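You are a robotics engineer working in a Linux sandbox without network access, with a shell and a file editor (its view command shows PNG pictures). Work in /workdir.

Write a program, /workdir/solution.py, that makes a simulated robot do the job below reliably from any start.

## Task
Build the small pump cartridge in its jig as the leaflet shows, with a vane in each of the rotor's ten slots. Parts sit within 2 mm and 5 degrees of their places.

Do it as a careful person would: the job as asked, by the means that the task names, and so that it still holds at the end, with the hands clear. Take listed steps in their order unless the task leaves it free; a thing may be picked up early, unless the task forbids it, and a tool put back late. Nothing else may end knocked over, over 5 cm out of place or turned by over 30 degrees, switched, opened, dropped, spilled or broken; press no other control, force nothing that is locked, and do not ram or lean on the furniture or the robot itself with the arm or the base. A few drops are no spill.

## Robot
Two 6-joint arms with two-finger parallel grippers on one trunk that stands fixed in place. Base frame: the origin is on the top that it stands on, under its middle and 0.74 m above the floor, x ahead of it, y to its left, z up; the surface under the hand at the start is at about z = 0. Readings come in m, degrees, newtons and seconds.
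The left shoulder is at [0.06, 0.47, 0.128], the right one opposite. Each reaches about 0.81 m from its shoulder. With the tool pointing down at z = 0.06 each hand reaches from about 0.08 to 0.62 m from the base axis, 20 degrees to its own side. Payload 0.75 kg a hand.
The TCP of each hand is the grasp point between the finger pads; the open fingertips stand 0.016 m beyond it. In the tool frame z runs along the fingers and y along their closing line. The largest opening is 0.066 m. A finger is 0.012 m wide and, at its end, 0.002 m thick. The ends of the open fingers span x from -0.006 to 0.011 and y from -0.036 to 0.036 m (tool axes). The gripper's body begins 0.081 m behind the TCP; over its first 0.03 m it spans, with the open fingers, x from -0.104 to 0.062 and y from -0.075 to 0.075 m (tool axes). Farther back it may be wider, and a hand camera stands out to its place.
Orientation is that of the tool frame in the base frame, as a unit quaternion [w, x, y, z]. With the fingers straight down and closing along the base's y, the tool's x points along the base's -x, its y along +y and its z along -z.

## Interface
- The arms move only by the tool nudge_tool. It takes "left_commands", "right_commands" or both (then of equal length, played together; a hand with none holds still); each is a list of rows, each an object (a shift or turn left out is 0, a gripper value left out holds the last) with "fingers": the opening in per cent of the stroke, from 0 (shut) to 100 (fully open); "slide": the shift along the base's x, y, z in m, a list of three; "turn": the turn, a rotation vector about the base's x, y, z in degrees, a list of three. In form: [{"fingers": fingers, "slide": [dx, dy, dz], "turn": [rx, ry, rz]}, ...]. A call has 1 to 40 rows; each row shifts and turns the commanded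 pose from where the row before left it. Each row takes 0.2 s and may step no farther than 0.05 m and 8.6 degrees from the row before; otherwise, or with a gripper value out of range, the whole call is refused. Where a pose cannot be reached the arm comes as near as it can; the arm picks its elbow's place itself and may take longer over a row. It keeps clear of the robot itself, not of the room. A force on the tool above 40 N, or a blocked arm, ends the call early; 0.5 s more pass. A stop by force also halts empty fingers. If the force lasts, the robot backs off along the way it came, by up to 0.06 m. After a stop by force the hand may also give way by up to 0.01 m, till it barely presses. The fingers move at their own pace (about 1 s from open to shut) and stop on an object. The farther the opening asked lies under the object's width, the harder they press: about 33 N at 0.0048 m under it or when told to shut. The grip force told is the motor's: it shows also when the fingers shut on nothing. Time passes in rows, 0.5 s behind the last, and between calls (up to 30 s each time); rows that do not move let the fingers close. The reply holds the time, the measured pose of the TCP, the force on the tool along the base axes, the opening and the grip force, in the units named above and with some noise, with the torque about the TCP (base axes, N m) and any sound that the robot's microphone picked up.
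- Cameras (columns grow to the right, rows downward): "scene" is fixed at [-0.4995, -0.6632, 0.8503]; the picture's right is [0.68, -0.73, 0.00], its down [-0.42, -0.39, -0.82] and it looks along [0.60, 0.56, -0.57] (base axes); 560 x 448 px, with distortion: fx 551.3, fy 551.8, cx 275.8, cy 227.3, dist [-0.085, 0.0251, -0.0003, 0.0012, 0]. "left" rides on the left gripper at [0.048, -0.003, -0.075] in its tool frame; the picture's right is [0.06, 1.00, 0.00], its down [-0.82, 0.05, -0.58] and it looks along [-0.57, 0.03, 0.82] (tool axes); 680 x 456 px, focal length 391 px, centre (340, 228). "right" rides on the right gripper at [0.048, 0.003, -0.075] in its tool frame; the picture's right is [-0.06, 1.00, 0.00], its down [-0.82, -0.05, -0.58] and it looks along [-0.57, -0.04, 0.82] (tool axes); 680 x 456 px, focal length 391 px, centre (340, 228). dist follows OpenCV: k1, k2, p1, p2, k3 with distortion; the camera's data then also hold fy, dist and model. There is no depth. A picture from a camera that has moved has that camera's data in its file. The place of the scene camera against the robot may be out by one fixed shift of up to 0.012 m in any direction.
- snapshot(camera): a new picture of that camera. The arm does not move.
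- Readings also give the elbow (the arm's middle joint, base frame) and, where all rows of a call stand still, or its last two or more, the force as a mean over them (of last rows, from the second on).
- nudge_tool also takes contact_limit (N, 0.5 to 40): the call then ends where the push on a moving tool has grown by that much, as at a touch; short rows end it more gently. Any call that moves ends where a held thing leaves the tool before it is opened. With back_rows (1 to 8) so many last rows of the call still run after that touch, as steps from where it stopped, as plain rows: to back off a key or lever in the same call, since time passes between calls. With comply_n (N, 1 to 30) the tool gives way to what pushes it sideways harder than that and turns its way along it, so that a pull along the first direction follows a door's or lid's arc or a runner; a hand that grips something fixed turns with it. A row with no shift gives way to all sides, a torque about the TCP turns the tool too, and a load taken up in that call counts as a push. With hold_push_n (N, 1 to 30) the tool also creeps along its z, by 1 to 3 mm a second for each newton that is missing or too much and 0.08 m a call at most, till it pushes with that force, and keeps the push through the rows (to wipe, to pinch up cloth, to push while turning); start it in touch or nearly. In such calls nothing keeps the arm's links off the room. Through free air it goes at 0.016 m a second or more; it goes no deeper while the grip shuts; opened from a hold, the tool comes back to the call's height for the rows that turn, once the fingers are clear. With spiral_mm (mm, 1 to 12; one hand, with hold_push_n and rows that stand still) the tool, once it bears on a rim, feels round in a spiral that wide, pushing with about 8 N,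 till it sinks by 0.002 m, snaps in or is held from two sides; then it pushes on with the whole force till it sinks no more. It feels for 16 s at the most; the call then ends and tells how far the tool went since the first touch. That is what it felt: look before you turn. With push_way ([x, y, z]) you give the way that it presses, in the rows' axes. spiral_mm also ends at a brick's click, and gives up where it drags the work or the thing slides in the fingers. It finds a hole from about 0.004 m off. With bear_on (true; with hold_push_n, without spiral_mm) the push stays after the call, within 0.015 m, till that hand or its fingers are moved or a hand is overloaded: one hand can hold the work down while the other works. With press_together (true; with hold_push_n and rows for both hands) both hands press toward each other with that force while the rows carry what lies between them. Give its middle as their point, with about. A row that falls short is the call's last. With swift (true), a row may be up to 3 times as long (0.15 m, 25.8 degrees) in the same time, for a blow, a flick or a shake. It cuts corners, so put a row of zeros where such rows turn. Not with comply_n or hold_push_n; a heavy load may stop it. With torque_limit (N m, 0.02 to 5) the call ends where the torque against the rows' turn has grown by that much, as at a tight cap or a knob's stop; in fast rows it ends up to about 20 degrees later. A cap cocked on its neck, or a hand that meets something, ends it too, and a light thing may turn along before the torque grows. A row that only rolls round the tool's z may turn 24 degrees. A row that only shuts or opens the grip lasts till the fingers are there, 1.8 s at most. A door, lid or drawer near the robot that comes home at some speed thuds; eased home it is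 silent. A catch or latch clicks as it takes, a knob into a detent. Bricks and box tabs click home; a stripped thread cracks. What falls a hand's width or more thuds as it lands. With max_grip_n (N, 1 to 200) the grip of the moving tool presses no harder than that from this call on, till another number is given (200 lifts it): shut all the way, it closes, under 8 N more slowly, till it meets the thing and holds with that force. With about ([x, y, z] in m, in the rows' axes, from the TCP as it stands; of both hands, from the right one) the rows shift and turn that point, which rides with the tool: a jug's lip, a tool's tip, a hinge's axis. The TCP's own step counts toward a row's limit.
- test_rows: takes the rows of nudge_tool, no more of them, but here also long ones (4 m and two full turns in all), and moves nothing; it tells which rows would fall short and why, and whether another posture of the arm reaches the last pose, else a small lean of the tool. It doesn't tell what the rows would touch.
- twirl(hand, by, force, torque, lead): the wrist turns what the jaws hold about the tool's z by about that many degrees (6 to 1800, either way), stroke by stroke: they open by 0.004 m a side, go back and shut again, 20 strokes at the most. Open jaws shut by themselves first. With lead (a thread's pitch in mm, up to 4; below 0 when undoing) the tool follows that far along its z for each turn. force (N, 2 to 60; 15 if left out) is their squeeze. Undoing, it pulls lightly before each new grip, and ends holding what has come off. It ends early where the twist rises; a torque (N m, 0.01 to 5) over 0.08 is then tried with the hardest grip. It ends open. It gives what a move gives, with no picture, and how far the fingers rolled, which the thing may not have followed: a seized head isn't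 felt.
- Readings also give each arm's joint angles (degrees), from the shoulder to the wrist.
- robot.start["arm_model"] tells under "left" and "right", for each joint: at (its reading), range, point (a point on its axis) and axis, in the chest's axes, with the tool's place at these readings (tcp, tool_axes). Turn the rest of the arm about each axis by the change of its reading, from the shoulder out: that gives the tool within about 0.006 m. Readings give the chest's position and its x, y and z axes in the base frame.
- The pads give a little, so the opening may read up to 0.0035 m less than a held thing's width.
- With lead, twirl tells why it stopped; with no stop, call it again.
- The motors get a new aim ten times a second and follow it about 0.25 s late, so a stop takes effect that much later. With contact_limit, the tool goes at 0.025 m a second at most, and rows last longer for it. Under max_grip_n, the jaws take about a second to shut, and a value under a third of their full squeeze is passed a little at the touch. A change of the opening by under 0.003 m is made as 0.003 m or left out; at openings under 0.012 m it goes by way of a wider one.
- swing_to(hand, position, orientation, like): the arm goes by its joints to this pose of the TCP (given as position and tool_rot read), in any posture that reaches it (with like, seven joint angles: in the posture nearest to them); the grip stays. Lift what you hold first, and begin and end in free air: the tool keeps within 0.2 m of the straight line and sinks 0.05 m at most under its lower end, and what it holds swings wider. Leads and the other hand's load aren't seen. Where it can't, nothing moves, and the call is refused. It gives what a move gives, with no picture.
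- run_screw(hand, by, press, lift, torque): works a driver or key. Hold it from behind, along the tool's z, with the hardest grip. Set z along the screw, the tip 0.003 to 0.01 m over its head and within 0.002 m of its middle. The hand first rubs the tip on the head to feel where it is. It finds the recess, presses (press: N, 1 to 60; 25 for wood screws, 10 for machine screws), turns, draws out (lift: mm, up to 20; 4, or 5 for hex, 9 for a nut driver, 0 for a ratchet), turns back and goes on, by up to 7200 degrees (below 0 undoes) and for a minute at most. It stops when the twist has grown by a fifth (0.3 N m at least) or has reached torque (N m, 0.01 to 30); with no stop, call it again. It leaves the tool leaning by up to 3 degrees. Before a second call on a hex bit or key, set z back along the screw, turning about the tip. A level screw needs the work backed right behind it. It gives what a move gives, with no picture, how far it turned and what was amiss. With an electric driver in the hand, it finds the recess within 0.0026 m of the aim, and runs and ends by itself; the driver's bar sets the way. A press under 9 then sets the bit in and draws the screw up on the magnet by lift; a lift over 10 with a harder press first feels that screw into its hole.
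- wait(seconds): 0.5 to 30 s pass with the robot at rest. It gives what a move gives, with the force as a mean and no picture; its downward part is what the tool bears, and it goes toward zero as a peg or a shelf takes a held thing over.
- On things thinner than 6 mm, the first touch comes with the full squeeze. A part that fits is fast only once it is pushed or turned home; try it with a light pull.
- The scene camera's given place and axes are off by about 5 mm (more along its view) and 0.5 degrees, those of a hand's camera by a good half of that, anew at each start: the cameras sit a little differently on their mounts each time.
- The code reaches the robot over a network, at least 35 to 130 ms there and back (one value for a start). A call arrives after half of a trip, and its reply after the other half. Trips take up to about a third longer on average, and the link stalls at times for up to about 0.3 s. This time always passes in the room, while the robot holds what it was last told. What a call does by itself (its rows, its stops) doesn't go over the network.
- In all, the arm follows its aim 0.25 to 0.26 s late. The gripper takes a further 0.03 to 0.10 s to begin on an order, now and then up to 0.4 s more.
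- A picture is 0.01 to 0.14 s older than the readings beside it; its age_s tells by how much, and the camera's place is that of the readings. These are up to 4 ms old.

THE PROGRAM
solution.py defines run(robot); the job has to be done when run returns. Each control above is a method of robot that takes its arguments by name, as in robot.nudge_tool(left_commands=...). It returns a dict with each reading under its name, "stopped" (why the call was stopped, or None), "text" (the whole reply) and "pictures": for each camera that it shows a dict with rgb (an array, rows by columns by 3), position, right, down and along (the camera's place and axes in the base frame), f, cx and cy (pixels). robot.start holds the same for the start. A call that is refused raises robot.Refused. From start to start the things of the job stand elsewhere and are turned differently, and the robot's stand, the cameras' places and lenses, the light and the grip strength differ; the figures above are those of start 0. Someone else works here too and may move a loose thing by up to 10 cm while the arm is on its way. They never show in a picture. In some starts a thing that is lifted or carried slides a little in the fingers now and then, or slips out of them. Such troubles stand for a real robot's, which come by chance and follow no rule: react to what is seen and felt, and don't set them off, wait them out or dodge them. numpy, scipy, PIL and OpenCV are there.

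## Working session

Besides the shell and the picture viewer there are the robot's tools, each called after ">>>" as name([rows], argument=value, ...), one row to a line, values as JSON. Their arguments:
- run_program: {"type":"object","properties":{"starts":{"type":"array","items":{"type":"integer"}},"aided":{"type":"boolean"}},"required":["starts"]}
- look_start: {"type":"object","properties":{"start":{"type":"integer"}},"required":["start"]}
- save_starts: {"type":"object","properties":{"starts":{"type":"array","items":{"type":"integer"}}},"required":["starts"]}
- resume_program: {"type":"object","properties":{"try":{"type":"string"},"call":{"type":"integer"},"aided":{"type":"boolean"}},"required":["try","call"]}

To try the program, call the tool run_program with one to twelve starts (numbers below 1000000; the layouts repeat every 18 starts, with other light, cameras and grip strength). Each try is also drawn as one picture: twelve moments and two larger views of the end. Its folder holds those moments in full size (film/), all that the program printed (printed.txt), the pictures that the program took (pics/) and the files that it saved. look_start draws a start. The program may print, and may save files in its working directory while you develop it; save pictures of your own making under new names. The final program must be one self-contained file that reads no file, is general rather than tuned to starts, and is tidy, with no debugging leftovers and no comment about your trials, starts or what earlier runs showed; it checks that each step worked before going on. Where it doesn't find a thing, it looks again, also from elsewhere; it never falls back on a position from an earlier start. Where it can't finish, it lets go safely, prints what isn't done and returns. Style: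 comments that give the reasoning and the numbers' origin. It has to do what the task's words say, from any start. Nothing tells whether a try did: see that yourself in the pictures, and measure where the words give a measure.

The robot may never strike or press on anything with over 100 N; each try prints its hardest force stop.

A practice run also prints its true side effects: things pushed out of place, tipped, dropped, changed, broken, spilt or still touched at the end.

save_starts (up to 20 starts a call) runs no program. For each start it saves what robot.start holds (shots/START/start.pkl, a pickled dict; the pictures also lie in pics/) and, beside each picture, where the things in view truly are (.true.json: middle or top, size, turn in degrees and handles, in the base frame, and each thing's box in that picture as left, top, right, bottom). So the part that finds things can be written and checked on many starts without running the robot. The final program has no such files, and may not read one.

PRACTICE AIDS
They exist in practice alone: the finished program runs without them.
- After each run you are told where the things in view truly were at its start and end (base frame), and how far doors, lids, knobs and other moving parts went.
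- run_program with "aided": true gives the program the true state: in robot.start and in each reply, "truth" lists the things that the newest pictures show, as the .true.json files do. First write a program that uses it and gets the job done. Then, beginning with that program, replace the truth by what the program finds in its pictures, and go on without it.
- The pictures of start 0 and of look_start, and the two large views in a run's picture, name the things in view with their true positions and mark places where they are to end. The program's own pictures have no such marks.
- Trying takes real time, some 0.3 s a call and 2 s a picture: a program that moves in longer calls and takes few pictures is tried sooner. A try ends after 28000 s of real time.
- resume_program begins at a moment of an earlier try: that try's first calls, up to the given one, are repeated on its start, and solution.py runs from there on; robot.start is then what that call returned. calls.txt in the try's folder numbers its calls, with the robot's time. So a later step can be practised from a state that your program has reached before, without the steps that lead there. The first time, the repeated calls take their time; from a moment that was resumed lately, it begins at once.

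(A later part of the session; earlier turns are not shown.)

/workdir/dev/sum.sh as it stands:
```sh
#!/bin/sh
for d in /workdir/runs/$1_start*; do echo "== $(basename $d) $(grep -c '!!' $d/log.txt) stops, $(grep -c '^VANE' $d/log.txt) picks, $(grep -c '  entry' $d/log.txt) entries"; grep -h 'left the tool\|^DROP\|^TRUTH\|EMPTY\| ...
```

```bash
cd /workdir; sh dev/sum.sh 051 | grep -v '^ *1 EMPTY' | cut -c1-190
```

```text
== 051_start180 0 stops, 10 picks, 13 entries
 1 STATION right (-90, 1, array([15.38, 15.  , 14.73, 14.65, 14.69, 14.73, 14.22, 13.97, 13.92, 14.33]))
 1 TRIM -1.0
 1 SQUARE 0.3
 1 The pump cartridge is built.
 1 DONE time 1007.3 64.482838047
== 051_start181 0 stops, 10 picks, 13 entries
 1 STATION right (-90, 1, array([20.66, 22.35, 25.01, 38.11, 49.75, 17.07, 19.29, 24.33, 29.34, 39.  ]))
 1 TRIM -2.4
 1 TRIM -3.3
 1 TRIM -1.9
 1 SQUARE 0.9
 1 The pump cartridge is built.
 1 DONE time 934.2 54.377089696
== 051_start182 0 stops, 10 picks, 15 entries
 1 STATION left (90, 1, array([   inf,  44.77,  31.74,  27.57,  24.04, 109.63,  40.86,  32.06,  29.77,  27.48]))
 1 STATION left (90, 1, array([121.88,  43.67,  30.06,  26.56,  23.83,  93.17,  37.39,  32.34,  29.56,  26.39]))
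 1 TRIM 2.5
 1 TRIM 1.1
 1 SQUARE 1.2
 1 The pump cartridge is built.
 1 DONE time 1030.4 84.738658273
== 051_start183 0 stops, 10 picks, 14 entries
 1 STATION left (90, 1, array([28.79, 29.77, 30.62, 31.37, 32.07, 23.64, 24.52, 25.38, 26.15, 26.87]))
 1 TRIM -2.5
 1 TRIM -3.4
 1 TRIM -0.1
 1 SQUARE 2.7
 1 SQUARE 0.5
 1 The pump cartridge is built.
 1 DONE time 969.2 50.971639031
== 051_start184 1 stops, 10 picks, 13 entries
 1  !! t258.3 left stopped in row 7 (left hand): the held thing left the tool; the commanded pose is now the measured one {} (225.8 208.5 66.1)
 1 The ring: it slipped out of the fingers.
 1 STATION right (-90, 1, array([31.7 , 33.03, 34.13, 36.57, 36.1 , 31.5 , 30.51, 31.53, 32.65, 35.07]))
 1 TRIM 0.3
 1 SQUARE 0.5
 1 The pump cartridge is built.
 1 DONE time 1072.1 70.255459187
== 051_start185 4 stops, 10 picks, 14 entries
 1  !! t225.8 left stopped in row 5 (left hand): the held thing left the tool; the commanded pose is now the measured one {} (293.5 200.2 144.4)
 1 The ring: stopped in row 6 (left hand): the force on the tool passed its limit at 40 N (the readings are from after the stop); the commanded pose is n
 1 The ring: stopped in row 6 (left hand): the force on the tool passed its limit at 49 N (the readings are from after the stop); the commanded pose is n
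 1 STATION right (-100, 1, array([42.23, 41.87, 41.61, 41.29, 45.79, 39.92, 41.98, 44.76, 58.15, 88.16]))
 1 STATION right (-100, 1, array([42.12, 41.76, 41.48, 43.59, 47.05, 42.14, 44.28, 46.2 , 61.48, 89.48]))
 1 TRIM 2.6
 1 TRIM 1.6
 1 SQUARE 3.0
 1 SQUARE 2.6
 1 SQUARE 0.2
 1 The pump cartridge is built.
 1 DONE time 1252.0 106.617523318
== 051_start186 0 stops, 10 picks, 13 entries
 1 STATION right (-90, 1, array([26.86, 24.1 , 23.34, 22.56, 21.77, 24.24, 23.55, 22.85, 22.18, 21.5 ]))
 1 TRIM 0.9
 1 SQUARE -0.3
 1 The pump cartridge is built.
 1 DONE time 916.4 53.531966906
== 051_start187 4 stops, 10 picks, 30 entries
 1 The rotor: it is no longer where it was.
 1 STATION left (90, 1, array([76.63, 46.31, 34.69, 27.86, 25.52, 76.5 , 40.98, 27.47, 23.75, 44.15]))
 1 The vanes: it does not go in.
 1 STATION right (-100, 1, array([23.78, 24.35, 24.99, 26.38, 41.56, 24.1 , 24.66, 25.3 , 26.52, 82.93]))
 1 The vanes: one of them is out of reach.
 1 STATION left (90, 1, array([71.99, 44.77, 33.71, 27.08, 25.49, 70.79, 39.34, 27.29, 22.73, 46.23]))
 1 Not done: the vanes, the cover, setting the plate square, as 1 of the slots could not be filled.
 1 DONE time 1557.5 111.278415061
== 051_start188 13 stops, 10 picks, 13 entries
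 1 The ring: the fingers do not get down beside it.
 1 STATION right (-90, 1, array([23.38, 22.69, 22.  , 21.29, 20.56, 22.58, 21.98, 21.35, 20.7 , 20.02]))
 1 TRIM 1.9
 1 The cover: it is no longer where it was.
 1 SQUARE -0.5
 1 The pump cartridge is built.
 1 DONE time 1001.3 68.519703732
== 051_start189 3 stops, 10 picks, 15 entries
 1 STATION right (-110, 1, array([26.28, 25.97, 25.84, 26.08, 32.7 , 25.84, 25.9 , 29.99, 39.08, 75.85]))
 1 TRIM 2.2
 1 TRIM 0.9
 1 SQUARE 0.3
 1 The pump cartridge is built.
 1 DONE time 1022.8 63.295083628
== 051_start190 0 stops, 10 picks, 15 entries
 1 STATION right (-90, 1, array([21.5 , 21.12, 20.69, 20.21, 19.69, 20.63, 20.16, 19.66, 19.23, 18.77]))
 1 TRIM 0.5
 1 SQUARE 4.7
 1 SQUARE 2.6
 1 SQUARE -1.4
 1 The pump cartridge is built.
 1 DONE time 1235.0 142.132387687
== 051_start191 0 stops, 10 picks, 15 entries
 1 STATION left (90, 1, array([109.09,  37.93,  28.41,  25.14,  23.61, 120.56,  35.6 ,  25.79,  23.37,  22.53]))
 1 STATION left (90, 1, array([77.1 , 28.96, 23.1 , 22.66, 29.87, 89.25, 33.45, 26.71, 22.91, 22.79]))
 1 TRIM 3.0
 1 TRIM 1.4
 1 SQUARE 0.3
 1 The pump cartridge is built.
 1 DONE time 1085.6 82.574409762
```

View /workdir/runs/051_start187/film.png

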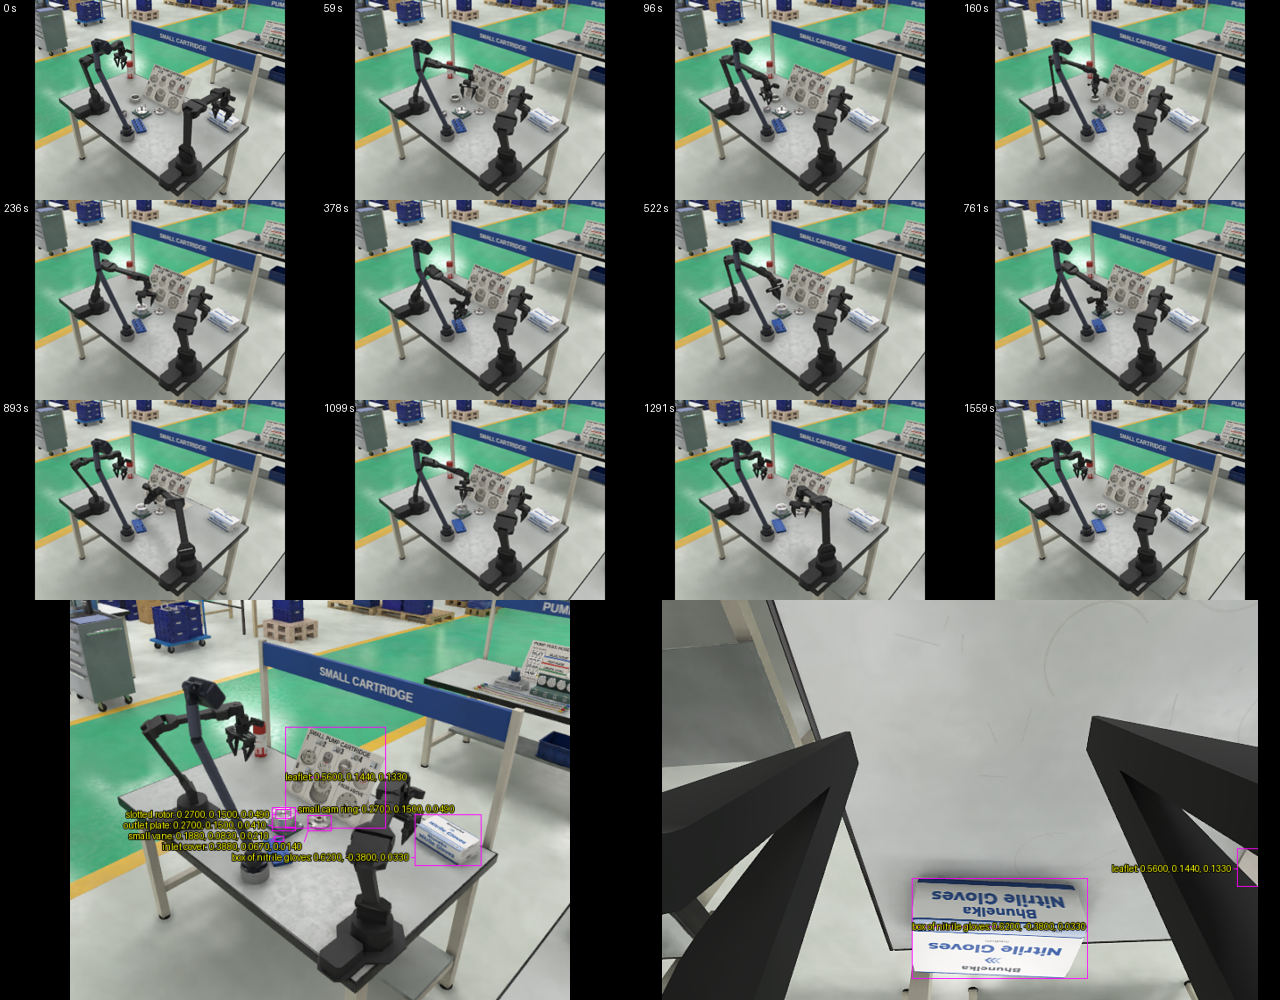

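```bash
cd /workdir/runs/051_start187; grep -n '^VANE\|^The \|STATION\|EMPTY\|STOCK\|RELAY\|TRIM\|!!\|Not done' log.txt | cut -c1-200
```

```text
22:The rotor: it is no longer where it was.
169:EMPTY 10
206:STOCK [0, 1, 2, 3, 4, 5, 6, 7, 8, 9] unknown set()
207:STATION left (90, 1, array([76.63, 46.31, 34.69, 27.86, 25.52, 76.5 , 40.98, 27.47, 23.75, 44.15]))
208:VANE Move(cost=np.float64(25.235376733108208), number=8, side=180, lean=-22, slot=np.float64(72.0), facing=180, turn=np.float64(37.29008507110109)) 89
230:VANE Move(cost=np.float64(39.03269622874089), number=4, side=180, lean=-28, slot=np.float64(36.0), facing=180, turn=np.float64(42.85513900984421)) 83
252:VANE Move(cost=np.float64(46.21264714334589), number=3, side=180, lean=-34, slot=np.float64(0.0), facing=180, turn=np.float64(44.348771884520204)) 82
274:VANE Move(cost=np.float64(48.9297820902311), number=7, side=180, lean=-34, slot=np.float64(324.0), facing=180, turn=np.float64(44.29303216455207)) 442
297:VANE Move(cost=np.float64(54.60745017771588), number=2, side=180, lean=-41, slot=np.float64(288.0), facing=180, turn=np.float64(43.86545037971541)) 442
320:VANE Move(cost=np.float64(62.75778521848463), number=9, side=180, lean=-15, slot=np.float64(252.0), facing=180, turn=np.float64(20.079171236726324)) 106
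437:The vanes: it does not go in.
474:STOCK [0, 1, 5, 6, 9] unknown set()
502:EMPTY 5
554:STOCK [0, 1, 5, 6] unknown set()
555:STATION right (-100, 1, array([23.78, 24.35, 24.99, 26.38, 41.56, 24.1 , 24.66, 25.3 , 26.52, 82.93]))
556:VANE Move(cost=np.float64(153.30776616547118), number=0, side=180, lean=-41, slot=np.float64(72.0), facing=180, turn=0) -74
587:VANE Move(cost=np.float64(273.1120229439881), number=6, side=180, lean=-47, slot=np.float64(216.0), facing=0, turn=0) 70
617:The vanes: one of them is out of reach.
654:STOCK [1, 5] unknown set()
697:EMPTY 3
734:STOCK [1, 5] unknown set()
735:STATION left (90, 1, array([71.99, 44.77, 33.71, 27.08, 25.49, 70.79, 39.34, 27.29, 22.73, 46.23]))
736:VANE Move(cost=np.float64(104.33849922919183), number=1, side=180, lean=-41, slot=np.float64(180.0), facing=180, turn=np.float64(54.0)) 35
778:VANE Move(cost=np.float64(129.85823155792778), number=5, side=180, lean=-28, slot=np.float64(144.0), facing=180, turn=np.float64(54.0)) 47
826:EMPTY 1
863:STOCK [] unknown set()
948: !! t1357.3 right row 13 (row 13: the arm would meet the robot's body; short by 0.01 m and 0.0 degrees) {} (166.8 -406.3 102.4)
949: !! t1358.1 right row 1 (row 1: the arm would meet the robot's body; short by 0.011 m and 0.0 degrees) {} (166.7 -406.4 102.2)
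950: !! t1358.9 right row 1 (row 1: the arm would meet the robot's body; short by 0.012 m and 0.0 degrees) {} (166.6 -406.4 102.1)
951: !! t1359.7 right row 1 (row 1: the arm would meet the robot's body; short by 0.012 m and 0.0 degrees) {} (166.5 -406.4 102.0)
1070:Not done: the vanes, the cover, setting the plate square, as 1 of the slots could not be filled.
```

```bash
cd /workdir/runs/051_start187; sed -n 204,232p log.txt | cut -c1-170; echo ...; sed -n 297,560p log.txt | grep -v '   slot' | cut -c1-170
```

```text
 v32 fit vane (168.4 85.3 3.2 y-24.5 t4.2) sc 0.29 n82
 v32 fit vane (168.8 84.5 3.1 y-25.0 t4.0) sc 0.25 n78
STOCK [0, 1, 2, 3, 4, 5, 6, 7, 8, 9] unknown set()
STATION left (90, 1, array([76.63, 46.31, 34.69, 27.86, 25.52, 76.5 , 40.98, 27.47, 23.75, 44.15]))
VANE Move(cost=np.float64(25.235376733108208), number=8, side=180, lean=-22, slot=np.float64(72.0), facing=180, turn=np.float64(37.29008507110109)) 89
 v33 find block (125.7 39.1 -1.6 y-24.8 t0.1) sc 0.69 n223
 v33 fit vane (155.6 58.4 2.4 y155.5 t0.1) sc 0.73 n94
 v33 fit vane (155.6 58.2 2.4 y155.6 t4.2) sc 0.24 n81
 v33 fit vane (155.7 58.6 2.4 y153.4 t4.2) sc 0.28 n81
at grasp [-0.01  0.18 -2.46  0.17  0.13 -0.01]
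 v34 fit vane (256.4 178.0 77.5 y-90.7 t0.5) sc 0.49 n77
held 0 [-0.    0.21 -0.    0.56 -0.    0.24]
 v34 fit jig (257.0 150.7 -0.9 y0.2 t1.0) sc 0.61 n262
 v34 fit rotor (256.9 150.6 30.8 y17.2 t0.7) sc 0.71 n176
 v34 find rotor (257.1 151.2 31.1 y17.3 t1.1) sc 0.70 n176
  entry [-0.3  -0.45  2.13 -0.11  0.1  -0.15]
  sink 9.6 9.4 (256.9 178.5 96.8) [ 1.4 -1.4  4.3]
  sink 2.9 2.6 (257.4 179.1 90.2) [ 0.4 -1.3  3.8]
  sink 0.9 -0.3 (256.8 179.4 88.2) [ 0.9 -1.5  3.8]
turned [-1.71  7.57  1.96  4.53  1.42  1.15] [-0.4 -2.8  0.9]
  sink -1.1 -1.1 (243.0 176.1 88.9) [-0.4 -2.8  0.9]
turned [-1.7   6.12  1.77  4.58  1.51  0.36] [-3.5  6.6  0. ]
 v35 fit jig (257.8 150.7 -0.9 y0.1 t0.8) sc 0.65 n277
 v35 fit rotor (257.7 150.5 31.2 y55.3 t0.7) sc 0.34 n203
 v35 find rotor (257.6 150.5 31.3 y47.3 t0.6) sc 0.74 n193
   slot 72.0 212 164
VANE Move(cost=np.float64(39.03269622874089), number=4, side=180, lean=-28, slot=np.float64(36.0), facing=180, turn=np.float64(42.85513900984421)) 83
 v36 find block (126.7 38.2 -0.7 y-24.7 t0.7) sc 0.82 n109
 v36 fit vane (134.4 100.8 2.9 y156.8 t0.8) sc 0.63 n94
...
VANE Move(cost=np.float64(54.60745017771588), number=2, side=180, lean=-41, slot=np.float64(288.0), facing=180, turn=np.float64(43.86545037971541)) 442
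 v45 find block (126.0 39.7 -1.5 y-24.8 t0.3) sc 0.73 n121
 v45 fit vane (108.7 47.8 2.4 y155.3 t0.4) sc 0.69 n90
 v45 fit vane (108.7 47.8 2.4 y156.0 t4.1) sc 0.21 n79
 v45 fit vane (108.8 47.8 2.4 y154.2 t4.0) sc 0.22 n78
at grasp [-0.06 -0.06 -0.33  0.18 -0.2   0.27]
 v46 fit vane (260.3 178.8 78.6 y-97.4 t0.7) sc 0.61 n87
held 0 [-0.   -0.13  0.   -0.29  0.   -0.08]
 v46 fit jig (257.1 150.0 -1.1 y0.3 t0.9) sc 0.57 n305
 v46 fit rotor (256.9 149.7 31.0 y155.0 t0.3) sc 0.55 n239
 v46 find rotor (257.2 151.0 31.7 y155.6 t0.4) sc 0.51 n238
  entry [-0.26 -0.53  3.47 -0.08  0.07 -0.04]
  sink 10.7 10.7 (261.0 181.7 98.1) [ 1.4 -1.6  2.8]
  sink 5.2 3.7 (260.8 181.6 92.6) [ 1.7 -0.5  5.3]
  sink 0.6 -1.5 (260.8 181.5 88.0) [ 0.7 -0.4  3.9]
turned [-0.46 14.12  0.89  4.44  1.91 -1.37] [-7.  -1.2  5.1]
  sink -2.0 -2.0 (247.1 180.7 88.1) [-7.  -1.2  5.1]
turned [ 0.55 13.67 -0.05  5.74  1.5   0.99] [-7.1  6.7  4.7]
 v47 fit jig (258.1 151.6 -0.7 y0.6 t1.1) sc 0.55 n306
 v47 find jig (258.2 151.7 -0.7 y0.4 t1.1) sc 0.55 n306
 v47 fit rotor (258.0 151.2 31.5 y-154.3 t0.7) sc 0.30 n245
 v47 find rotor (257.7 152.1 31.9 y-145.7 t0.9) sc 0.58 n246
VANE Move(cost=np.float64(62.75778521848463), number=9, side=180, lean=-15, slot=np.float64(252.0), facing=180, turn=np.float64(20.079171236726324)) 106
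 v48 find block (126.4 40.3 -1.3 y-24.9 t0.4) sc 0.62 n223
 v48 fit vane (169.2 86.8 2.9 y155.6 t0.3) sc 0.72 n94
 v48 fit vane (168.9 86.7 3.0 y156.3 t4.3) sc 0.22 n81
 v48 fit vane (169.0 87.0 3.0 y153.7 t3.9) sc 0.25 n82
at grasp [ 0.04  0.15  1.12  0.09 -0.04 -0.34]
 v49 fit vane (250.9 178.7 75.9 y-73.1 t0.9) sc 0.45 n78
held 0 [ 0.   -0.11  0.   -0.27  0.   -0.14]
 v49 fit jig (257.2 151.1 -0.8 y0.8 t1.1) sc 0.65 n250
 v49 fit rotor (257.3 150.5 31.5 y-145.1 t1.0) sc 0.68 n150
 v49 find rotor (257.3 150.8 31.2 y-146.1 t1.1) sc 0.71 n150
  entry [ 0.14  0.9   1.85  0.53 -0.08 -0.35]
  sink 20.3 14.0 (252.0 173.1 107.7) [-0.1  0.6 15.1]
 v50 fit vane (249.6 177.0 74.5 y-73.5 t0.8) sc 0.54 n73
held 0 [-0.   -0.52 -0.   -0.79 -0.    0.16]
 v50 fit jig (257.0 151.5 -0.7 y0.7 t1.2) sc 0.65 n249
 v50 fit rotor (257.1 150.8 31.5 y-145.4 t1.0) sc 0.72 n153
 v50 find rotor (257.4 151.2 31.3 y-145.8 t1.3) sc 0.73 n158
  entry [0.01 0.07 2.34 0.09 0.22 0.23]
  sink 19.3 14.0 (249.7 172.4 106.8) [-0.8 -0.4 16. ]
  sink 19.3 12.3 (249.8 171.9 106.8) [-0.8 -0.4 18.6]
 v51 fit vane (248.9 176.7 74.6 y-73.3 t1.1) sc 0.62 n83
held -2.5 [-0.   -0.57 -0.   -0.13 -0.    0.38]
 v51 fit jig (257.4 151.4 -0.6 y0.7 t1.1) sc 0.65 n251
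 v51 fit rotor (257.5 150.7 31.6 y-145.4 t0.9) sc 0.72 n150
 v51 find rotor (257.7 151.0 31.8 y-145.1 t1.2) sc 0.73 n148
  entry [-0.16  0.89  2.39  0.3  -0.06  0.38]
  sink 19.4 13.9 (252.1 171.9 107.4) [ 0.2 -1.  13.5]
  sink 19.5 12.4 (252.2 171.4 107.4) [ 0.  -0.5 15. ]
 v52 fit vane (248.4 176.3 75.6 y-73.2 t1.0) sc 0.64 n76
held 2.5 [ 0.   -0.08  0.   -0.41  0.    0.09]
 v52 fit jig (257.1 150.9 -0.6 y0.8 t0.9) sc 0.65 n255
 v52 fit rotor (257.2 150.5 31.6 y-145.2 t0.9) sc 0.75 n151
 v52 find rotor (257.3 150.6 31.6 y-145.1 t1.1) sc 0.75 n153
  entry [ 0.25 -0.23  2.91 -0.25 -0.23 -0.07]
  sink 19.5 14.0 (247.2 176.3 107.2) [-1.6  2.5 14.1]
  sink 19.1 12.5 (247.8 175.5 106.8) [-1.2  3.9 17.9]
 v53 fit vane (248.5 175.0 72.2 y-73.4 t0.5) sc 0.64 n83
held 0 [ 0.    0.18  0.    0.06  0.   -0.18]
 v53 fit jig (257.4 151.2 -0.7 y0.6 t1.0) sc 0.65 n247
 v53 fit rotor (257.6 150.6 31.6 y-145.0 t1.0) sc 0.74 n150
 v53 find rotor (257.6 150.9 31.2 y-146.0 t1.2) sc 0.73 n149
  entry [-0.07 -0.52  2.75  0.04 -0.15  0.15]
  sink 19.1 14.0 (250.4 172.5 106.8) [ 0.3 -1.2 13.6]
  sink 19.1 12.1 (250.4 172.1 106.8) [ 0.7 -0.9 15.7]
 v54 fit vane (249.5 176.2 74.9 y-72.8 t0.5) sc 0.50 n74
held -5.5 [ 0.   -0.1   0.   -0.43  0.    0.06]
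 v54 fit jig (257.4 151.4 -0.9 y0.6 t1.2) sc 0.64 n250
 v54 fit rotor (257.6 150.7 31.3 y-145.3 t1.1) sc 0.71 n161
 v54 find rotor (257.7 150.9 31.5 y-145.2 t1.3) sc 0.71 n160
  entry [-0.11 -0.08  4.04  0.02 -0.06 -0.06]
  sink 19.1 13.9 (251.2 167.7 106.8) [-0.4 -0.1 13.7]
  sink 19.0 12.1 (251.1 167.5 106.7) [-1.4  1.8 14.5]
 v55 fit vane (248.9 175.2 74.5 y-73.9 t1.0) sc 0.58 n83
held 5.5 [ 0.   -0.08  0.   -0.35  0.    0.12]
 v55 fit jig (257.0 150.9 -0.7 y0.7 t1.0) sc 0.65 n255
 v55 fit rotor (257.1 150.4 31.5 y-145.3 t0.8) sc 0.73 n156
 v55 find rotor (257.3 150.6 31.6 y-145.2 t1.1) sc 0.72 n157
  entry [0.29 0.43 3.12 0.04 0.05 0.39]
  sink 19.1 14.0 (249.1 178.3 106.7) [ 1.1 -0.9 10.9]
  sink 18.8 12.1 (249.0 177.8 106.5) [ 1.1  1.3 13.5]
 v56 fit vane (248.0 176.2 74.1 y-73.0 t0.6) sc 0.59 n82
held -2.5 [ 0.    0.26  0.    0.12  0.   -0.21]
 v56 fit jig (257.1 151.2 -1.2 y0.6 t1.1) sc 0.66 n251
 v56 fit rotor (257.3 150.6 31.1 y-145.0 t1.1) sc 0.71 n148
 v56 find rotor (257.4 150.8 31.2 y-144.9 t1.3) sc 0.70 n149
  entry [-0.22  0.49  1.98  0.46  0.2  -0.38]
  sink 18.6 13.9 (250.2 169.2 105.9) [ 1.2 -2.3 12.2]
  sink 18.6 11.6 (251.0 168.1 105.9) [ 0.1 -0.1 15.2]
 v57 fit vane (248.1 176.3 75.3 y-73.3 t1.0) sc 0.51 n83
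held 2.5 [-0.    0.3   0.    0.29  0.   -0.15]
 v57 fit jig (257.2 151.0 -0.8 y0.5 t1.1) sc 0.64 n255
 v57 fit rotor (257.4 150.4 31.5 y-145.1 t1.1) sc 0.69 n149
 v57 find rotor (257.5 150.7 31.6 y-145.1 t1.3) sc 0.68 n150
  entry [-0.12 -0.25  4.48 -0.17 -0.25 -0.17]
  sink 18.0 14.0 (249.6 174.9 105.7) [ 0.5 -0.7 10.4]
  sink 17.7 11.0 (249.8 174.4 105.4) [-0.3 -1.2 14.5]
 v58 fit vane (248.2 177.6 73.9 y-73.2 t1.1) sc 0.60 n74
held -8.5 [-0.    0.03 -0.   -0.29 -0.   -0.06]
 v58 fit jig (257.0 151.6 -0.5 y0.9 t1.2) sc 0.66 n249
 v58 fit rotor (257.2 150.9 31.8 y-145.2 t1.1) sc 0.70 n141
 v58 find rotor (257.3 151.1 31.5 y-146.3 t1.3) sc 0.69 n142
  entry [-0.79 -0.45  3.38 -0.15 -0.06 -0.22]
  sink 17.6 13.8 (252.3 165.6 105.6) [-0.4  0.8 13.1]
  sink 17.0 10.6 (252.7 164.1 105.0) [ 0.3 -1.1 15.7]
 v59 fit vane (247.2 175.9 74.9 y-73.4 t0.9) sc 0.49 n84
held 8.5 [ 0.   -0.15  0.   -0.14  0.   -0.12]
 v59 fit jig (257.1 151.1 -0.8 y0.8 t1.1) sc 0.64 n256
 v59 fit rotor (257.3 150.5 31.5 y-145.3 t1.0) sc 0.68 n155
 v59 find rotor (257.3 150.7 31.1 y-146.3 t1.2) sc 0.69 n153
  entry [ 1.47 -0.06  1.43 -0.2  -0.19  0.4 ]
  sink 18.2 14.1 (247.5 182.1 105.5) [ 0.   0.9 10.9]
  sink 17.6 11.2 (248.3 180.6 104.9) [ 0.3  0.  13.4]
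 v60 fit vane (169.6 86.1 27.0 y154.8 t0.5) sc 0.55 n76
held 0 [ 0.   -0.21  0.   -0.37  0.   -0.1 ]
 v60 find block (126.7 41.4 -1.1 y-24.7 t0.6) sc 0.59 n201
  entry [ 0.03  0.49  2.06  0.16 -0.1   0.31]
  sink 6.0 3.0 (168.2 88.8 54.3) [-0.1  2.  10.5]
  sink 5.9 -1.0 (168.4 88.1 54.1) [-1.2  3.6 15. ]
 v61 fit vane (169.5 88.0 23.3 y155.2 t0.7) sc 0.59 n73
held 0 [ 0.   -0.24  0.   -0.44  0.   -0.12]
 v61 find block (126.6 41.4 -2.1 y-24.4 t0.3) sc 0.57 n194
  entry [-0.08 -0.3   1.86  0.07 -0.04  0.49]
  sink 7.9 3.0 (168.1 87.9 54.1) [ 1.2 -1.4 14.8]
  sink 7.7 0.9 (168.0 87.5 54.0) [ 2.7 -1.8 18.1]
 v62 fit vane (168.8 88.9 20.3 y155.6 t0.3) sc 0.56 n78
held -2.5 [-0.   -0.2   0.   -0.32  0.   -0.15]
 v62 find block (126.3 41.0 -2.1 y-24.5 t0.6) sc 0.60 n192
  entry [0.18 0.5  0.17 0.05 0.12 0.33]
  sink 8.2 3.0 (165.7 88.5 54.1) [-0.8  1.1 15.1]
  sink 8.1 1.2 (165.8 87.8 54.0) [ 0.4  0.9 15.8]
 v63 fit vane (167.9 87.9 21.2 y155.4 t0.6) sc 0.57 n76
held 2.5 [ 0.   -0.21  0.   -0.34  0.   -0.15]
 v63 find block (127.0 40.3 -0.7 y-24.7 t0.6) sc 0.57 n196
  entry [-0.29  0.01  3.25 -0.14  0.03 -0.38]
  sink 5.6 3.0 (170.1 85.8 54.2) [-0.3 -0.3 10.5]
  sink 5.2 -1.4 (170.2 84.5 53.8) [ 0.7  0.3 19.7]
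The vanes: it does not go in.
 v64 find block (126.3 39.9 -2.0 y-24.9 t0.3) sc 0.72 n304
 v65 find block (126.9 39.9 -1.9 y-24.9 t0.7) sc 0.71 n264
 v65 fit vane (85.0 -7.0 1.8 y-25.0 t0.5) sc 0.45 n76
 v65 fit vane (84.9 -6.5 1.8 y-25.1 t4.3) sc 0.21 n77
 v65 fit vane (85.6 -5.5 1.7 y-24.4 t3.4) sc 0.40 n76
 v65 fit vane (97.2 20.3 1.9 y-24.2 t0.6) sc 0.43 n79
 v65 fit vane (97.1 20.6 1.9 y-24.6 t4.1) sc 0.14 n77
 v65 fit vane (96.6 21.0 2.0 y-25.5 t4.0) sc 0.19 n79
 v65 fit vane (109.7 48.2 1.8 y-24.6 t0.7) sc -0.08 n79
 v65 fit vane (109.7 48.0 1.8 y-24.7 t4.2) sc -0.09 n79
 v65 fit vane (109.5 48.6 1.9 y-24.9 t4.0) sc -0.09 n79
 v65 fit vane (122.4 75.8 1.8 y-24.0 t0.7) sc -0.00 n80
 v65 fit vane (122.2 74.9 1.8 y-25.0 t4.1) sc 0.01 n82
 v65 fit vane (122.2 75.0 1.8 y-24.9 t4.0) sc -0.10 n80
 v65 fit vane (134.7 102.1 1.8 y-24.8 t0.7) sc 0.08 n61
 v65 fit vane (134.2 101.4 1.9 y-25.7 t3.9) sc 0.04 n52
 v65 fit vane (135.1 102.9 1.8 y-24.2 t3.9) sc 0.04 n82
 v65 fit vane (118.9 -22.5 2.4 y-24.9 t0.7) sc 0.00 n0
 v65 fit vane (119.2 -23.2 2.4 y-24.7 t4.0) sc 0.00 n0
 v65 fit vane (118.9 -22.5 2.4 y-24.8 t4.0) sc 0.00 n0
 v65 fit vane (131.8 4.7 2.3 y-23.6 t0.6) sc 0.58 n79
 v65 fit vane (132.3 4.8 2.2 y-24.7 t4.3) sc 0.21 n77
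 v65 fit vane (131.1 4.6 2.4 y-26.0 t4.1) sc 0.31 n79
 v65 fit vane (144.0 32.4 2.3 y-24.5 t0.7) sc 0.05 n79
 v65 fit vane (144.1 31.9 2.3 y-24.6 t4.1) sc 0.06 n80
 v65 fit vane (144.1 31.8 2.3 y-24.8 t4.0) sc 0.01 n79
 v65 fit vane (156.8 59.8 2.3 y-24.4 t0.7) sc 0.10 n80
 v65 fit vane (157.6 58.6 2.2 y-24.6 t4.2) sc 0.21 n82
 v65 fit vane (156.7 59.5 2.3 y-24.7 t3.9) sc 0.06 n80
 v65 fit vane (170.0 86.1 2.2 y-24.7 t0.4) sc 0.28 n82
 v65 fit vane (169.3 86.4 2.2 y-24.5 t4.1) sc 0.14 n80
 v65 fit vane (169.2 86.3 2.2 y-23.4 t3.8) sc 0.51 n94
 v66 find block (127.5 40.3 -2.5 y-24.7 t0.2) sc 0.71 n230
 v66 fit vane (119.8 -22.4 1.5 y-25.0 t0.3) sc 0.57 n92
 v66 fit vane (119.3 -23.3 1.9 y-25.0 t3.6) sc 0.56 n95
 v66 fit vane (119.8 -22.3 1.4 y-24.8 t4.2) sc 0.57 n92
STOCK [0, 1, 5, 6, 9] unknown set()
 v67 fit jig (257.0 150.2 -0.2 y-0.1 t0.5) sc 0.57 n322
 v67 fit rotor (257.3 149.9 32.3 y-146.5 t0.3) sc 0.72 n253
 v67 find rotor (257.5 150.0 32.5 y-146.5 t0.6) sc 0.72 n253
 v68 fit jig (256.6 150.3 -0.6 y0.3 t0.4) sc 0.53 n326
 v68 find jig (256.2 150.4 -0.3 y0.4 t0.7) sc 0.53 n326
 v68 fit rotor (256.7 149.8 32.2 y-145.8 t1.0) sc 0.71 n259
 v68 find rotor (256.7 149.8 32.2 y-145.8 t1.0) sc 0.71 n259
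EMPTY 5
 v69 find jig (269.2 146.0 2.3 y3.0 t1.5) sc 0.61 n652
 v69 find jig (269.2 146.4 2.2 y3.1 t1.5) sc 0.61 n653
 v69 find jig (269.2 146.4 2.2 y3.1 t1.5) sc 0.61 n653
 v70 find jig (264.9 148.2 -0.1 y2.3 t0.4) sc 0.62 n651
 v70 find jig (264.8 148.1 -0.1 y2.3 t0.5) sc 0.62 n651
 v70 find jig (264.8 148.1 -0.1 y2.3 t0.4) sc 0.62 n651
 v71 find jig (271.3 149.5 0.3 y-0.6 t0.7) sc 0.62 n647
 v71 find jig (271.5 148.9 0.7 y0.1 t0.1) sc 0.61 n647
 v71 find jig (271.5 148.9 0.7 y0.0 t0.1) sc 0.61 n647
 v72 find jig (270.4 150.9 0.5 y0.3 t0.5) sc 0.61 n635
 v72 find jig (270.3 149.8 1.3 y0.4 t0.2) sc 0.60 n636
 v72 find jig (270.3 149.9 1.3 y0.4 t0.1) sc 0.60 n636
 v73 find jig (269.9 150.9 0.3 y0.1 t0.6) sc 0.61 n607
 v73 find jig (269.9 151.1 0.0 y0.7 t0.5) sc 0.61 n608
 v73 find jig (269.9 151.1 0.1 y0.7 t0.5) sc 0.61 n608
 v74 find block (138.7 42.0 0.9 y-23.8 t0.5) sc 0.71 n289
 v75 find block (139.0 41.8 0.9 y-23.9 t0.5) sc 0.73 n266
 v75 fit vane (97.6 -5.5 4.6 y-23.1 t0.6) sc 0.46 n80
 v75 fit vane (97.4 -5.1 4.6 y-22.8 t3.8) sc 0.14 n79
 v75 fit vane (97.0 -5.5 4.7 y-23.8 t4.6) sc 0.16 n79
 v75 fit vane (109.5 22.1 4.8 y-22.8 t0.5) sc 0.52 n82
 v75 fit vane (109.5 22.3 4.8 y-23.6 t3.6) sc 0.32 n94
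 v75 fit vane (109.4 22.3 4.9 y-24.6 t4.5) sc 0.24 n80
 v75 fit vane (121.5 49.2 5.0 y-24.4 t0.5) sc 0.05 n81
 v75 fit vane (121.2 48.8 5.1 y-24.2 t3.5) sc -0.03 n80
 v75 fit vane (121.9 49.9 5.1 y-23.9 t4.3) sc 0.03 n84
 v75 fit vane (133.8 76.9 5.2 y-24.0 t0.5) sc -0.04 n79
 v75 fit vane (133.4 76.6 5.2 y-24.1 t3.6) sc -0.03 n79
 v75 fit vane (133.9 77.0 5.2 y-24.2 t4.4) sc -0.06 n80
 v75 fit vane (145.9 104.3 5.4 y-24.0 t0.5) sc -0.01 n79
 v75 fit vane (145.7 104.4 5.4 y-23.7 t3.7) sc -0.01 n79
 v75 fit vane (146.1 104.5 5.4 y-23.9 t4.4) sc -0.06 n78
 v75 fit vane (132.4 -20.9 4.4 y-22.7 t0.7) sc 0.61 n80
 v75 fit vane (132.6 -20.7 4.4 y-24.2 t3.9) sc 0.25 n80
 v75 fit vane (132.1 -21.2 4.4 y-24.5 t4.5) sc 0.27 n79
 v75 fit vane (144.4 6.7 4.6 y-22.3 t0.6) sc 0.61 n82
 v75 fit vane (144.3 6.8 4.6 y-24.6 t3.8) sc 0.37 n94
 v75 fit vane (143.9 6.7 4.7 y-24.5 t4.6) sc 0.29 n80
 v75 fit vane (156.1 33.7 4.8 y-24.6 t0.6) sc 0.14 n81
 v75 fit vane (156.4 34.1 4.8 y-23.8 t3.7) sc 0.06 n80
 v75 fit vane (156.6 34.4 4.8 y-24.0 t4.4) sc 0.17 n84
 v75 fit vane (168.4 61.4 5.0 y-24.5 t0.5) sc 0.07 n79
 v75 fit vane (168.5 61.5 5.0 y-24.0 t3.6) sc 0.05 n79
 v75 fit vane (168.6 61.6 5.0 y-24.1 t4.4) sc 0.10 n80
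 v75 fit vane (180.8 89.0 5.2 y-24.0 t0.5) sc -0.02 n40
 v75 fit vane (180.4 88.9 5.2 y-24.0 t3.6) sc -0.02 n39
 v75 fit vane (180.9 89.1 5.2 y-23.8 t4.3) sc 0.02 n41
 v76 find block (140.5 41.6 1.1 y-24.3 t0.6) sc 0.74 n284
 v76 fit vane (182.2 88.4 5.5 y-24.3 t0.6) sc -0.02 n76
 v76 fit vane (182.5 88.4 5.6 y-24.2 t3.5) sc -0.04 n76
 v76 fit vane (182.6 88.5 5.5 y-24.5 t4.5) sc -0.00 n76
STOCK [0, 1, 5, 6] unknown set()
STATION right (-100, 1, array([23.78, 24.35, 24.99, 26.38, 41.56, 24.1 , 24.66, 25.3 , 26.52, 82.93]))
VANE Move(cost=np.float64(153.30776616547118), number=0, side=180, lean=-41, slot=np.float64(72.0), facing=180, turn=0) -74
 v77 find block (142.0 41.6 2.6 y-24.6 t0.9) sc 0.77 n111
 v77 fit vane (99.9 -5.2 5.5 y155.2 t0.8) sc 0.71 n90
 v77 fit vane (99.6 -5.3 5.6 y156.3 t4.9) sc 0.30 n79
 v77 fit vane (99.7 -5.0 5.6 y154.5 t3.4) sc 0.25 n79
```

```bash
cd /workdir/runs; grep -h '^turned\|^VANE\|find rotor' 051_start187/log.txt | sed 's/np.float64//g' | cut -c1-150 | head -50; echo; grep -h '^turned\|^VANE' 049_start169/log.txt | sed 's/np.float64//g' | cut -c1-150; echo;  grep -h '^turned\|^VANE' 051_start183/log.txt | sed 's/np.float64//g' | cut -c1-150
```

```text
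 v11 find rotor (133.1 232.6 1.4 y16.9 t0.2) sc 0.67 n256
 v12 find rotor (137.9 242.4 -5.9 y19.8 t0.9) sc 0.06 n283
 v14 find rotor (197.8 261.4 -1.7 y16.0 t0.4) sc 0.68 n293
 v15 find rotor (197.8 261.4 -1.4 y16.1 t1.8) sc 0.64 n289
 v20 find rotor (256.4 149.8 32.2 y18.5 t1.0) sc 0.70 n279
 v20 find rotor (256.4 149.7 32.4 y18.5 t1.1) sc 0.70 n279
 v20 find rotor (254.6 146.7 42.0 y14.8 t1.7) sc 0.28 n286
 v20 find rotor (249.3 142.9 53.1 y15.2 t4.3) sc 0.17 n286
 v20 find rotor (254.6 143.7 60.7 y10.9 t1.3) sc 0.05 n286
 v20 find rotor (264.1 150.7 64.9 y4.9 t0.7) sc 0.06 n290
 v28 find rotor (256.5 150.1 32.2 y16.8 t0.1) sc 0.77 n259
 v29 find rotor (256.6 150.3 32.2 y16.9 t0.2) sc 0.80 n253
VANE Move(cost=(25.235376733108208), number=8, side=180, lean=-22, slot=(72.0), facing=180, turn=(37.29008507110109)) 89
 v34 find rotor (257.1 151.2 31.1 y17.3 t1.1) sc 0.70 n176
turned [-1.71  7.57  1.96  4.53  1.42  1.15] [-0.4 -2.8  0.9]
turned [-1.7   6.12  1.77  4.58  1.51  0.36] [-3.5  6.6  0. ]
 v35 find rotor (257.6 150.5 31.3 y47.3 t0.6) sc 0.74 n193
VANE Move(cost=(39.03269622874089), number=4, side=180, lean=-28, slot=(36.0), facing=180, turn=(42.85513900984421)) 83
 v37 find rotor (257.6 151.1 31.7 y48.3 t0.3) sc 0.61 n199
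turned [-3.24  8.31  0.25  4.89  2.23  1.69] [-3.2 -2.4  2.3]
turned [-2.8   8.22 -0.27  5.08  2.39  0.05] [-5.7  7.8  2.7]
 v38 find rotor (257.5 151.4 31.5 y82.1 t1.1) sc 0.74 n201
VANE Move(cost=(46.21264714334589), number=3, side=180, lean=-34, slot=(0.0), facing=180, turn=(44.348771884520204)) 82
 v40 find rotor (257.1 150.7 31.2 y82.0 t0.9) sc 0.65 n225
turned [-2.22  8.72  1.43  4.99  2.29  2.03] [-3.5 -4.1 -0.1]
turned [-0.54  8.82  0.89  4.86  2.13 -0.13] [-5.7  2.6  4.6]
 v41 find rotor (257.4 152.2 31.9 y118.2 t0.6) sc 0.65 n233
VANE Move(cost=(48.9297820902311), number=7, side=180, lean=-34, slot=(324.0), facing=180, turn=(44.29303216455207)) 442
 v43 find rotor (257.0 150.9 31.0 y118.1 t0.9) sc 0.61 n233
turned [-1.26  9.26 -0.24  5.13  1.49  2.42] [-5.4 -0.4  4.3]
turned [-0.88  9.66 -0.8   5.08  1.72  0.21] [-5.5  3.5  5.4]
 v44 find rotor (257.8 151.7 31.6 y154.7 t0.8) sc 0.61 n231
VANE Move(cost=(54.60745017771588), number=2, side=180, lean=-41, slot=(288.0), facing=180, turn=(43.86545037971541)) 442
 v46 find rotor (257.2 151.0 31.7 y155.6 t0.4) sc 0.51 n238
turned [-0.46 14.12  0.89  4.44  1.91 -1.37] [-7.  -1.2  5.1]
turned [ 0.55 13.67 -0.05  5.74  1.5   0.99] [-7.1  6.7  4.7]
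 v47 find rotor (257.7 152.1 31.9 y-145.7 t0.9) sc 0.58 n246
VANE Move(cost=(62.75778521848463), number=9, side=180, lean=-15, slot=(252.0), facing=180, turn=(20.079171236726324)) 106
 v49 find rotor (257.3 150.8 31.2 y-146.1 t1.1) sc 0.71 n150
 v50 find rotor (257.4 151.2 31.3 y-145.8 t1.3) sc 0.73 n158
 v51 find rotor (257.7 151.0 31.8 y-145.1 t1.2) sc 0.73 n148
 v52 find rotor (257.3 150.6 31.6 y-145.1 t1.1) sc 0.75 n153
 v53 find rotor (257.6 150.9 31.2 y-146.0 t1.2) sc 0.73 n149
 v54 find rotor (257.7 150.9 31.5 y-145.2 t1.3) sc 0.71 n160
 v55 find rotor (257.3 150.6 31.6 y-145.2 t1.1) sc 0.72 n157
 v56 find rotor (257.4 150.8 31.2 y-144.9 t1.3) sc 0.70 n149
 v57 find rotor (257.5 150.7 31.6 y-145.1 t1.3) sc 0.68 n150
 v58 find rotor (257.3 151.1 31.5 y-146.3 t1.3) sc 0.69 n142
 v59 find rotor (257.3 150.7 31.1 y-146.3 t1.2) sc 0.69 n153
 v67 find rotor (257.5 150.0 32.5 y-146.5 t0.6) sc 0.72 n253

VANE Move(cost=(26.539076685084236), number=0, side=180, lean=-41, slot=(288.0), facing=180, turn=(25.943272970501766)) 270
turned [ 0.87 -0.18 -0.63  0.47 -0.62  0.18] [ -7.6 -12.3   0.3]
turned [ 1.88 -1.24 -0.78  0.5  -0.74 -0.52] [-3.1 -7.2  1.3]
VANE Move(cost=(20.49848336022417), number=3, side=180, lean=-41, slot=(252.0), facing=180, turn=(37.35967850382974)) 259
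turned [ 0.38  1.24 -0.49  1.24 -0.2  -0.44] [ -7.8 -13.2   0.8]
turned [ 0.35  0.41 -0.92  1.64  0.19 -0.61] [ -8.6 -15.3   1.3]
VANE Move(cost=(20.378946868661775), number=8, side=180, lean=-41, slot=(216.0), facing=180, turn=(36.35501786748148)) 260
turned [ 0.8  -0.66 -1.46  0.72 -0.34 -0.37] [ -7.6 -14.2   0.9]
turned [ 0.85 -0.92 -1.55  0.79 -0.33  0.2 ] [-1.4 -5.7  1.2]
VANE Move(cost=(20.942260364568483), number=2, side=180, lean=-41, slot=(180.0), facing=180, turn=(36.272674759931476)) 260
turned [ 1.5   1.33 -0.1   0.89 -0.48 -0.12] [ -7.9 -12.2   0.7]
turned [ 1.49  0.2  -0.01  1.24 -0.3  -0.27] [ -9.2 -15.4   1.4]
VANE Move(cost=(23.797873662295927), number=7, side=180, lean=-41, slot=(144.0), facing=180, turn=(36.27420155675486)) 260
turned [ 1.08  0.61  0.86  0.6  -0.09 -0.03] [ -7.9 -13.    0.3]
turned [ 1.05  0.51  0.76  0.57 -0.11  0.06] [ -6.4 -13.2   1.9]
VANE Move(cost=(24.689937055583123), number=1, side=180, lean=-41, slot=(108.0), facing=180, turn=(40.25845682179522)) 256
turned [ 1.25  0.41 -1.26  0.91 -0.51  0.06] [ -7.4 -13.    0.6]
turned [ 1.48 -1.71 -1.98  1.14 -0.59 -0.4 ] [ -7.  -15.4   0.8]
VANE Move(cost=(22.41415403176978), number=6, side=180, lean=-41, slot=(72.0), facing=180, turn=(34.648467220468035)) -99
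turned [-0.04  1.34 -0.43  0.63  0.17  0.24] [ -7.9 -11.6  -0.2]
turned [ 2.1  -1.18 -0.55  0.4  -0.07 -0.27] [ 0.1 -2.9  3.9]
VANE Move(cost=(22.682708003348978), number=5, side=180, lean=-41, slot=(36.0), facing=180, turn=(36.727784153292646)) -101
turned [-0.65  1.37 -0.35  0.5  -0.13 -0.04] [ -8.7 -11.9   0.2]
turned [-0.26  0.07 -0.22  0.81  0.2  -0.24] [ -7.5 -15.2   1.5]
VANE Move(cost=(27.47668102213663), number=4, side=180, lean=-41, slot=(0.0), facing=180, turn=(39.24985453926456)) -103
turned [-0.28  1.49 -0.09  1.09 -0.33 -0.16] [ -7.5 -10.4  -0.6]
turned [ 1.1   0.13 -0.6   1.19 -0.15 -0.33] [ -7.7 -14.3  -0.1]
VANE Move(cost=(47.07227355139837), number=9, side=180, lean=-34, slot=(324.0), facing=180, turn=(11.788121448893179)) 258
turned [-0.82  1.47  0.25  0.55 -0.36 -0.19] [-2.4 -3.3  0.7]
turned [ 0.14  1.2  -0.34  0.76 -0.03 -0.38] [ -5.9 -10.3  -0.1]
turned [ 0.25  0.33  0.27 -0.02 -0.05  0.42] [-3.7 -6.3  1. ]

VANE Move(cost=(23.71244512776381), number=5, side=180, lean=-22, slot=(108.0), facing=180, turn=(36.05910170129579)) 90
turned [-0.32  0.93  1.79 -0.61 -0.4  -0.22] [ 4.5 -2.5 -1.7]
turned [-0.09  0.08  1.04 -0.28 -0.16  0.03] [-2.5 12.   1.5]
VANE Move(cost=(23.62713152619644), number=9, side=180, lean=-22, slot=(72.0), facing=180, turn=(36.73478354157578)) 89
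turned [ 0.11 -0.31  3.26 -0.37 -0.38 -0.68] [ 4.  -2.  -1.3]
turned [ 0.29 -0.78  3.13 -0.07 -0.35  0.29] [-2.2  9.9  0.2]
VANE Move(cost=(24.221678526662632), number=8, side=180, lean=-22, slot=(36.0), facing=180, turn=(34.717415474538655)) 91
turned [ 0.41  0.33  1.48 -0.44 -0.45 -0.46] [ 4.9 -3.6 -1. ]
turned [ 0.37 -0.19  1.02 -0.1  -0.17  0.26] [-4.  12.7  1.8]
VANE Move(cost=(24.3489971186198), number=7, side=180, lean=-22, slot=(0.0), facing=180, turn=(36.34443882015728)) 90
turned [ 1.75 -0.14  3.35 -0.12 -0.98 -0.16] [ 4.7 -4.9  0.8]
turned [ 1.78 -0.28  3.45 -0.09 -0.99 -0.32] [-1.   7.4 -1.7]
VANE Move(cost=(24.989272662941993), number=6, side=180, lean=-22, slot=(324.0), facing=180, turn=(36.046806549894086)) 450
turned [ 0.1   0.21  3.01 -0.45 -0.52 -0.46] [ 3.7 -2.7 -0.6]
turned [ 0.1  -0.13  2.87 -0.28 -0.25 -0.13] [-2.2 10.4  0.4]
VANE Move(cost=(29.903396181914218), number=3, side=180, lean=-34, slot=(288.0), facing=180, turn=(35.34980318521605)) 451
turned [-1.07 -1.01  4.3  -0.55 -0.77 -0.45] [ 3.3  2.3 -0.9]
turned [-0.16 -1.76  1.83 -0.88 -0.59 -0.12] [-2.5  9.9  2.1]
VANE Move(cost=(34.27253863440831), number=2, side=180, lean=-34, slot=(252.0), facing=180, turn=(33.029774452005796)) 93
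turned [ 0.38 -0.82  5.88 -0.66 -1.21 -0.82] [ 4.8  0.8 -0.4]
turned [ 1.   -1.81  2.11 -0.73 -1.26  0.13] [-2.   8.6  2.7]
VANE Move(cost=(35.575571191980245), number=1, side=180, lean=-34, slot=(216.0), facing=180, turn=(32.56389502755832)) 93
turned [ 0.03 -0.94  5.47 -0.76 -1.24 -0.5 ] [2.9 3.  1.7]
turned [-0.83 -1.34  0.23 -0.97 -0.75  0.16] [-0.2  5.1  0.8]
VANE Move(cost=(36.25315887961117), number=0, side=180, lean=-34, slot=(180.0), facing=180, turn=(32.59612625643433)) 93
turned [ 0.66 -0.67  5.87 -0.42 -1.02 -0.56] [ 4.9 -0.4 -0.3]
turned [-0.07 -1.39 -0.53 -0.63 -0.8   0.04] [ 0.8  4.6 -0.5]
VANE Move(cost=(34.677718446982134), number=4, side=180, lean=-28, slot=(144.0), facing=180, turn=(34.27474811845775)) 92
turned [ 1.   -0.91  3.91 -0.68 -1.1  -0.51] [ 4.6 -0.5 -0.1]
turned [ 0.68 -1.02  4.17 -0.42 -1.04 -0.2 ] [-0.5  6.3 -1.8]
turned [-0.87  0.22  0.96 -0.67 -0.02 -0.05] [ 2.7 -7.5 -3.1]
turned [-0.47 -0.55  0.25  0.35 -0.29 -0.12] [ 4.4 -4.8 -2.8]
turned [-0.1   0.02 -0.01  0.05  0.17 -1.62] [-1.1  3.3  1. ]
turned [-0.11 -0.08 -0.11  0.08  0.08 -0.17] [-1.3  2.8  1. ]
```

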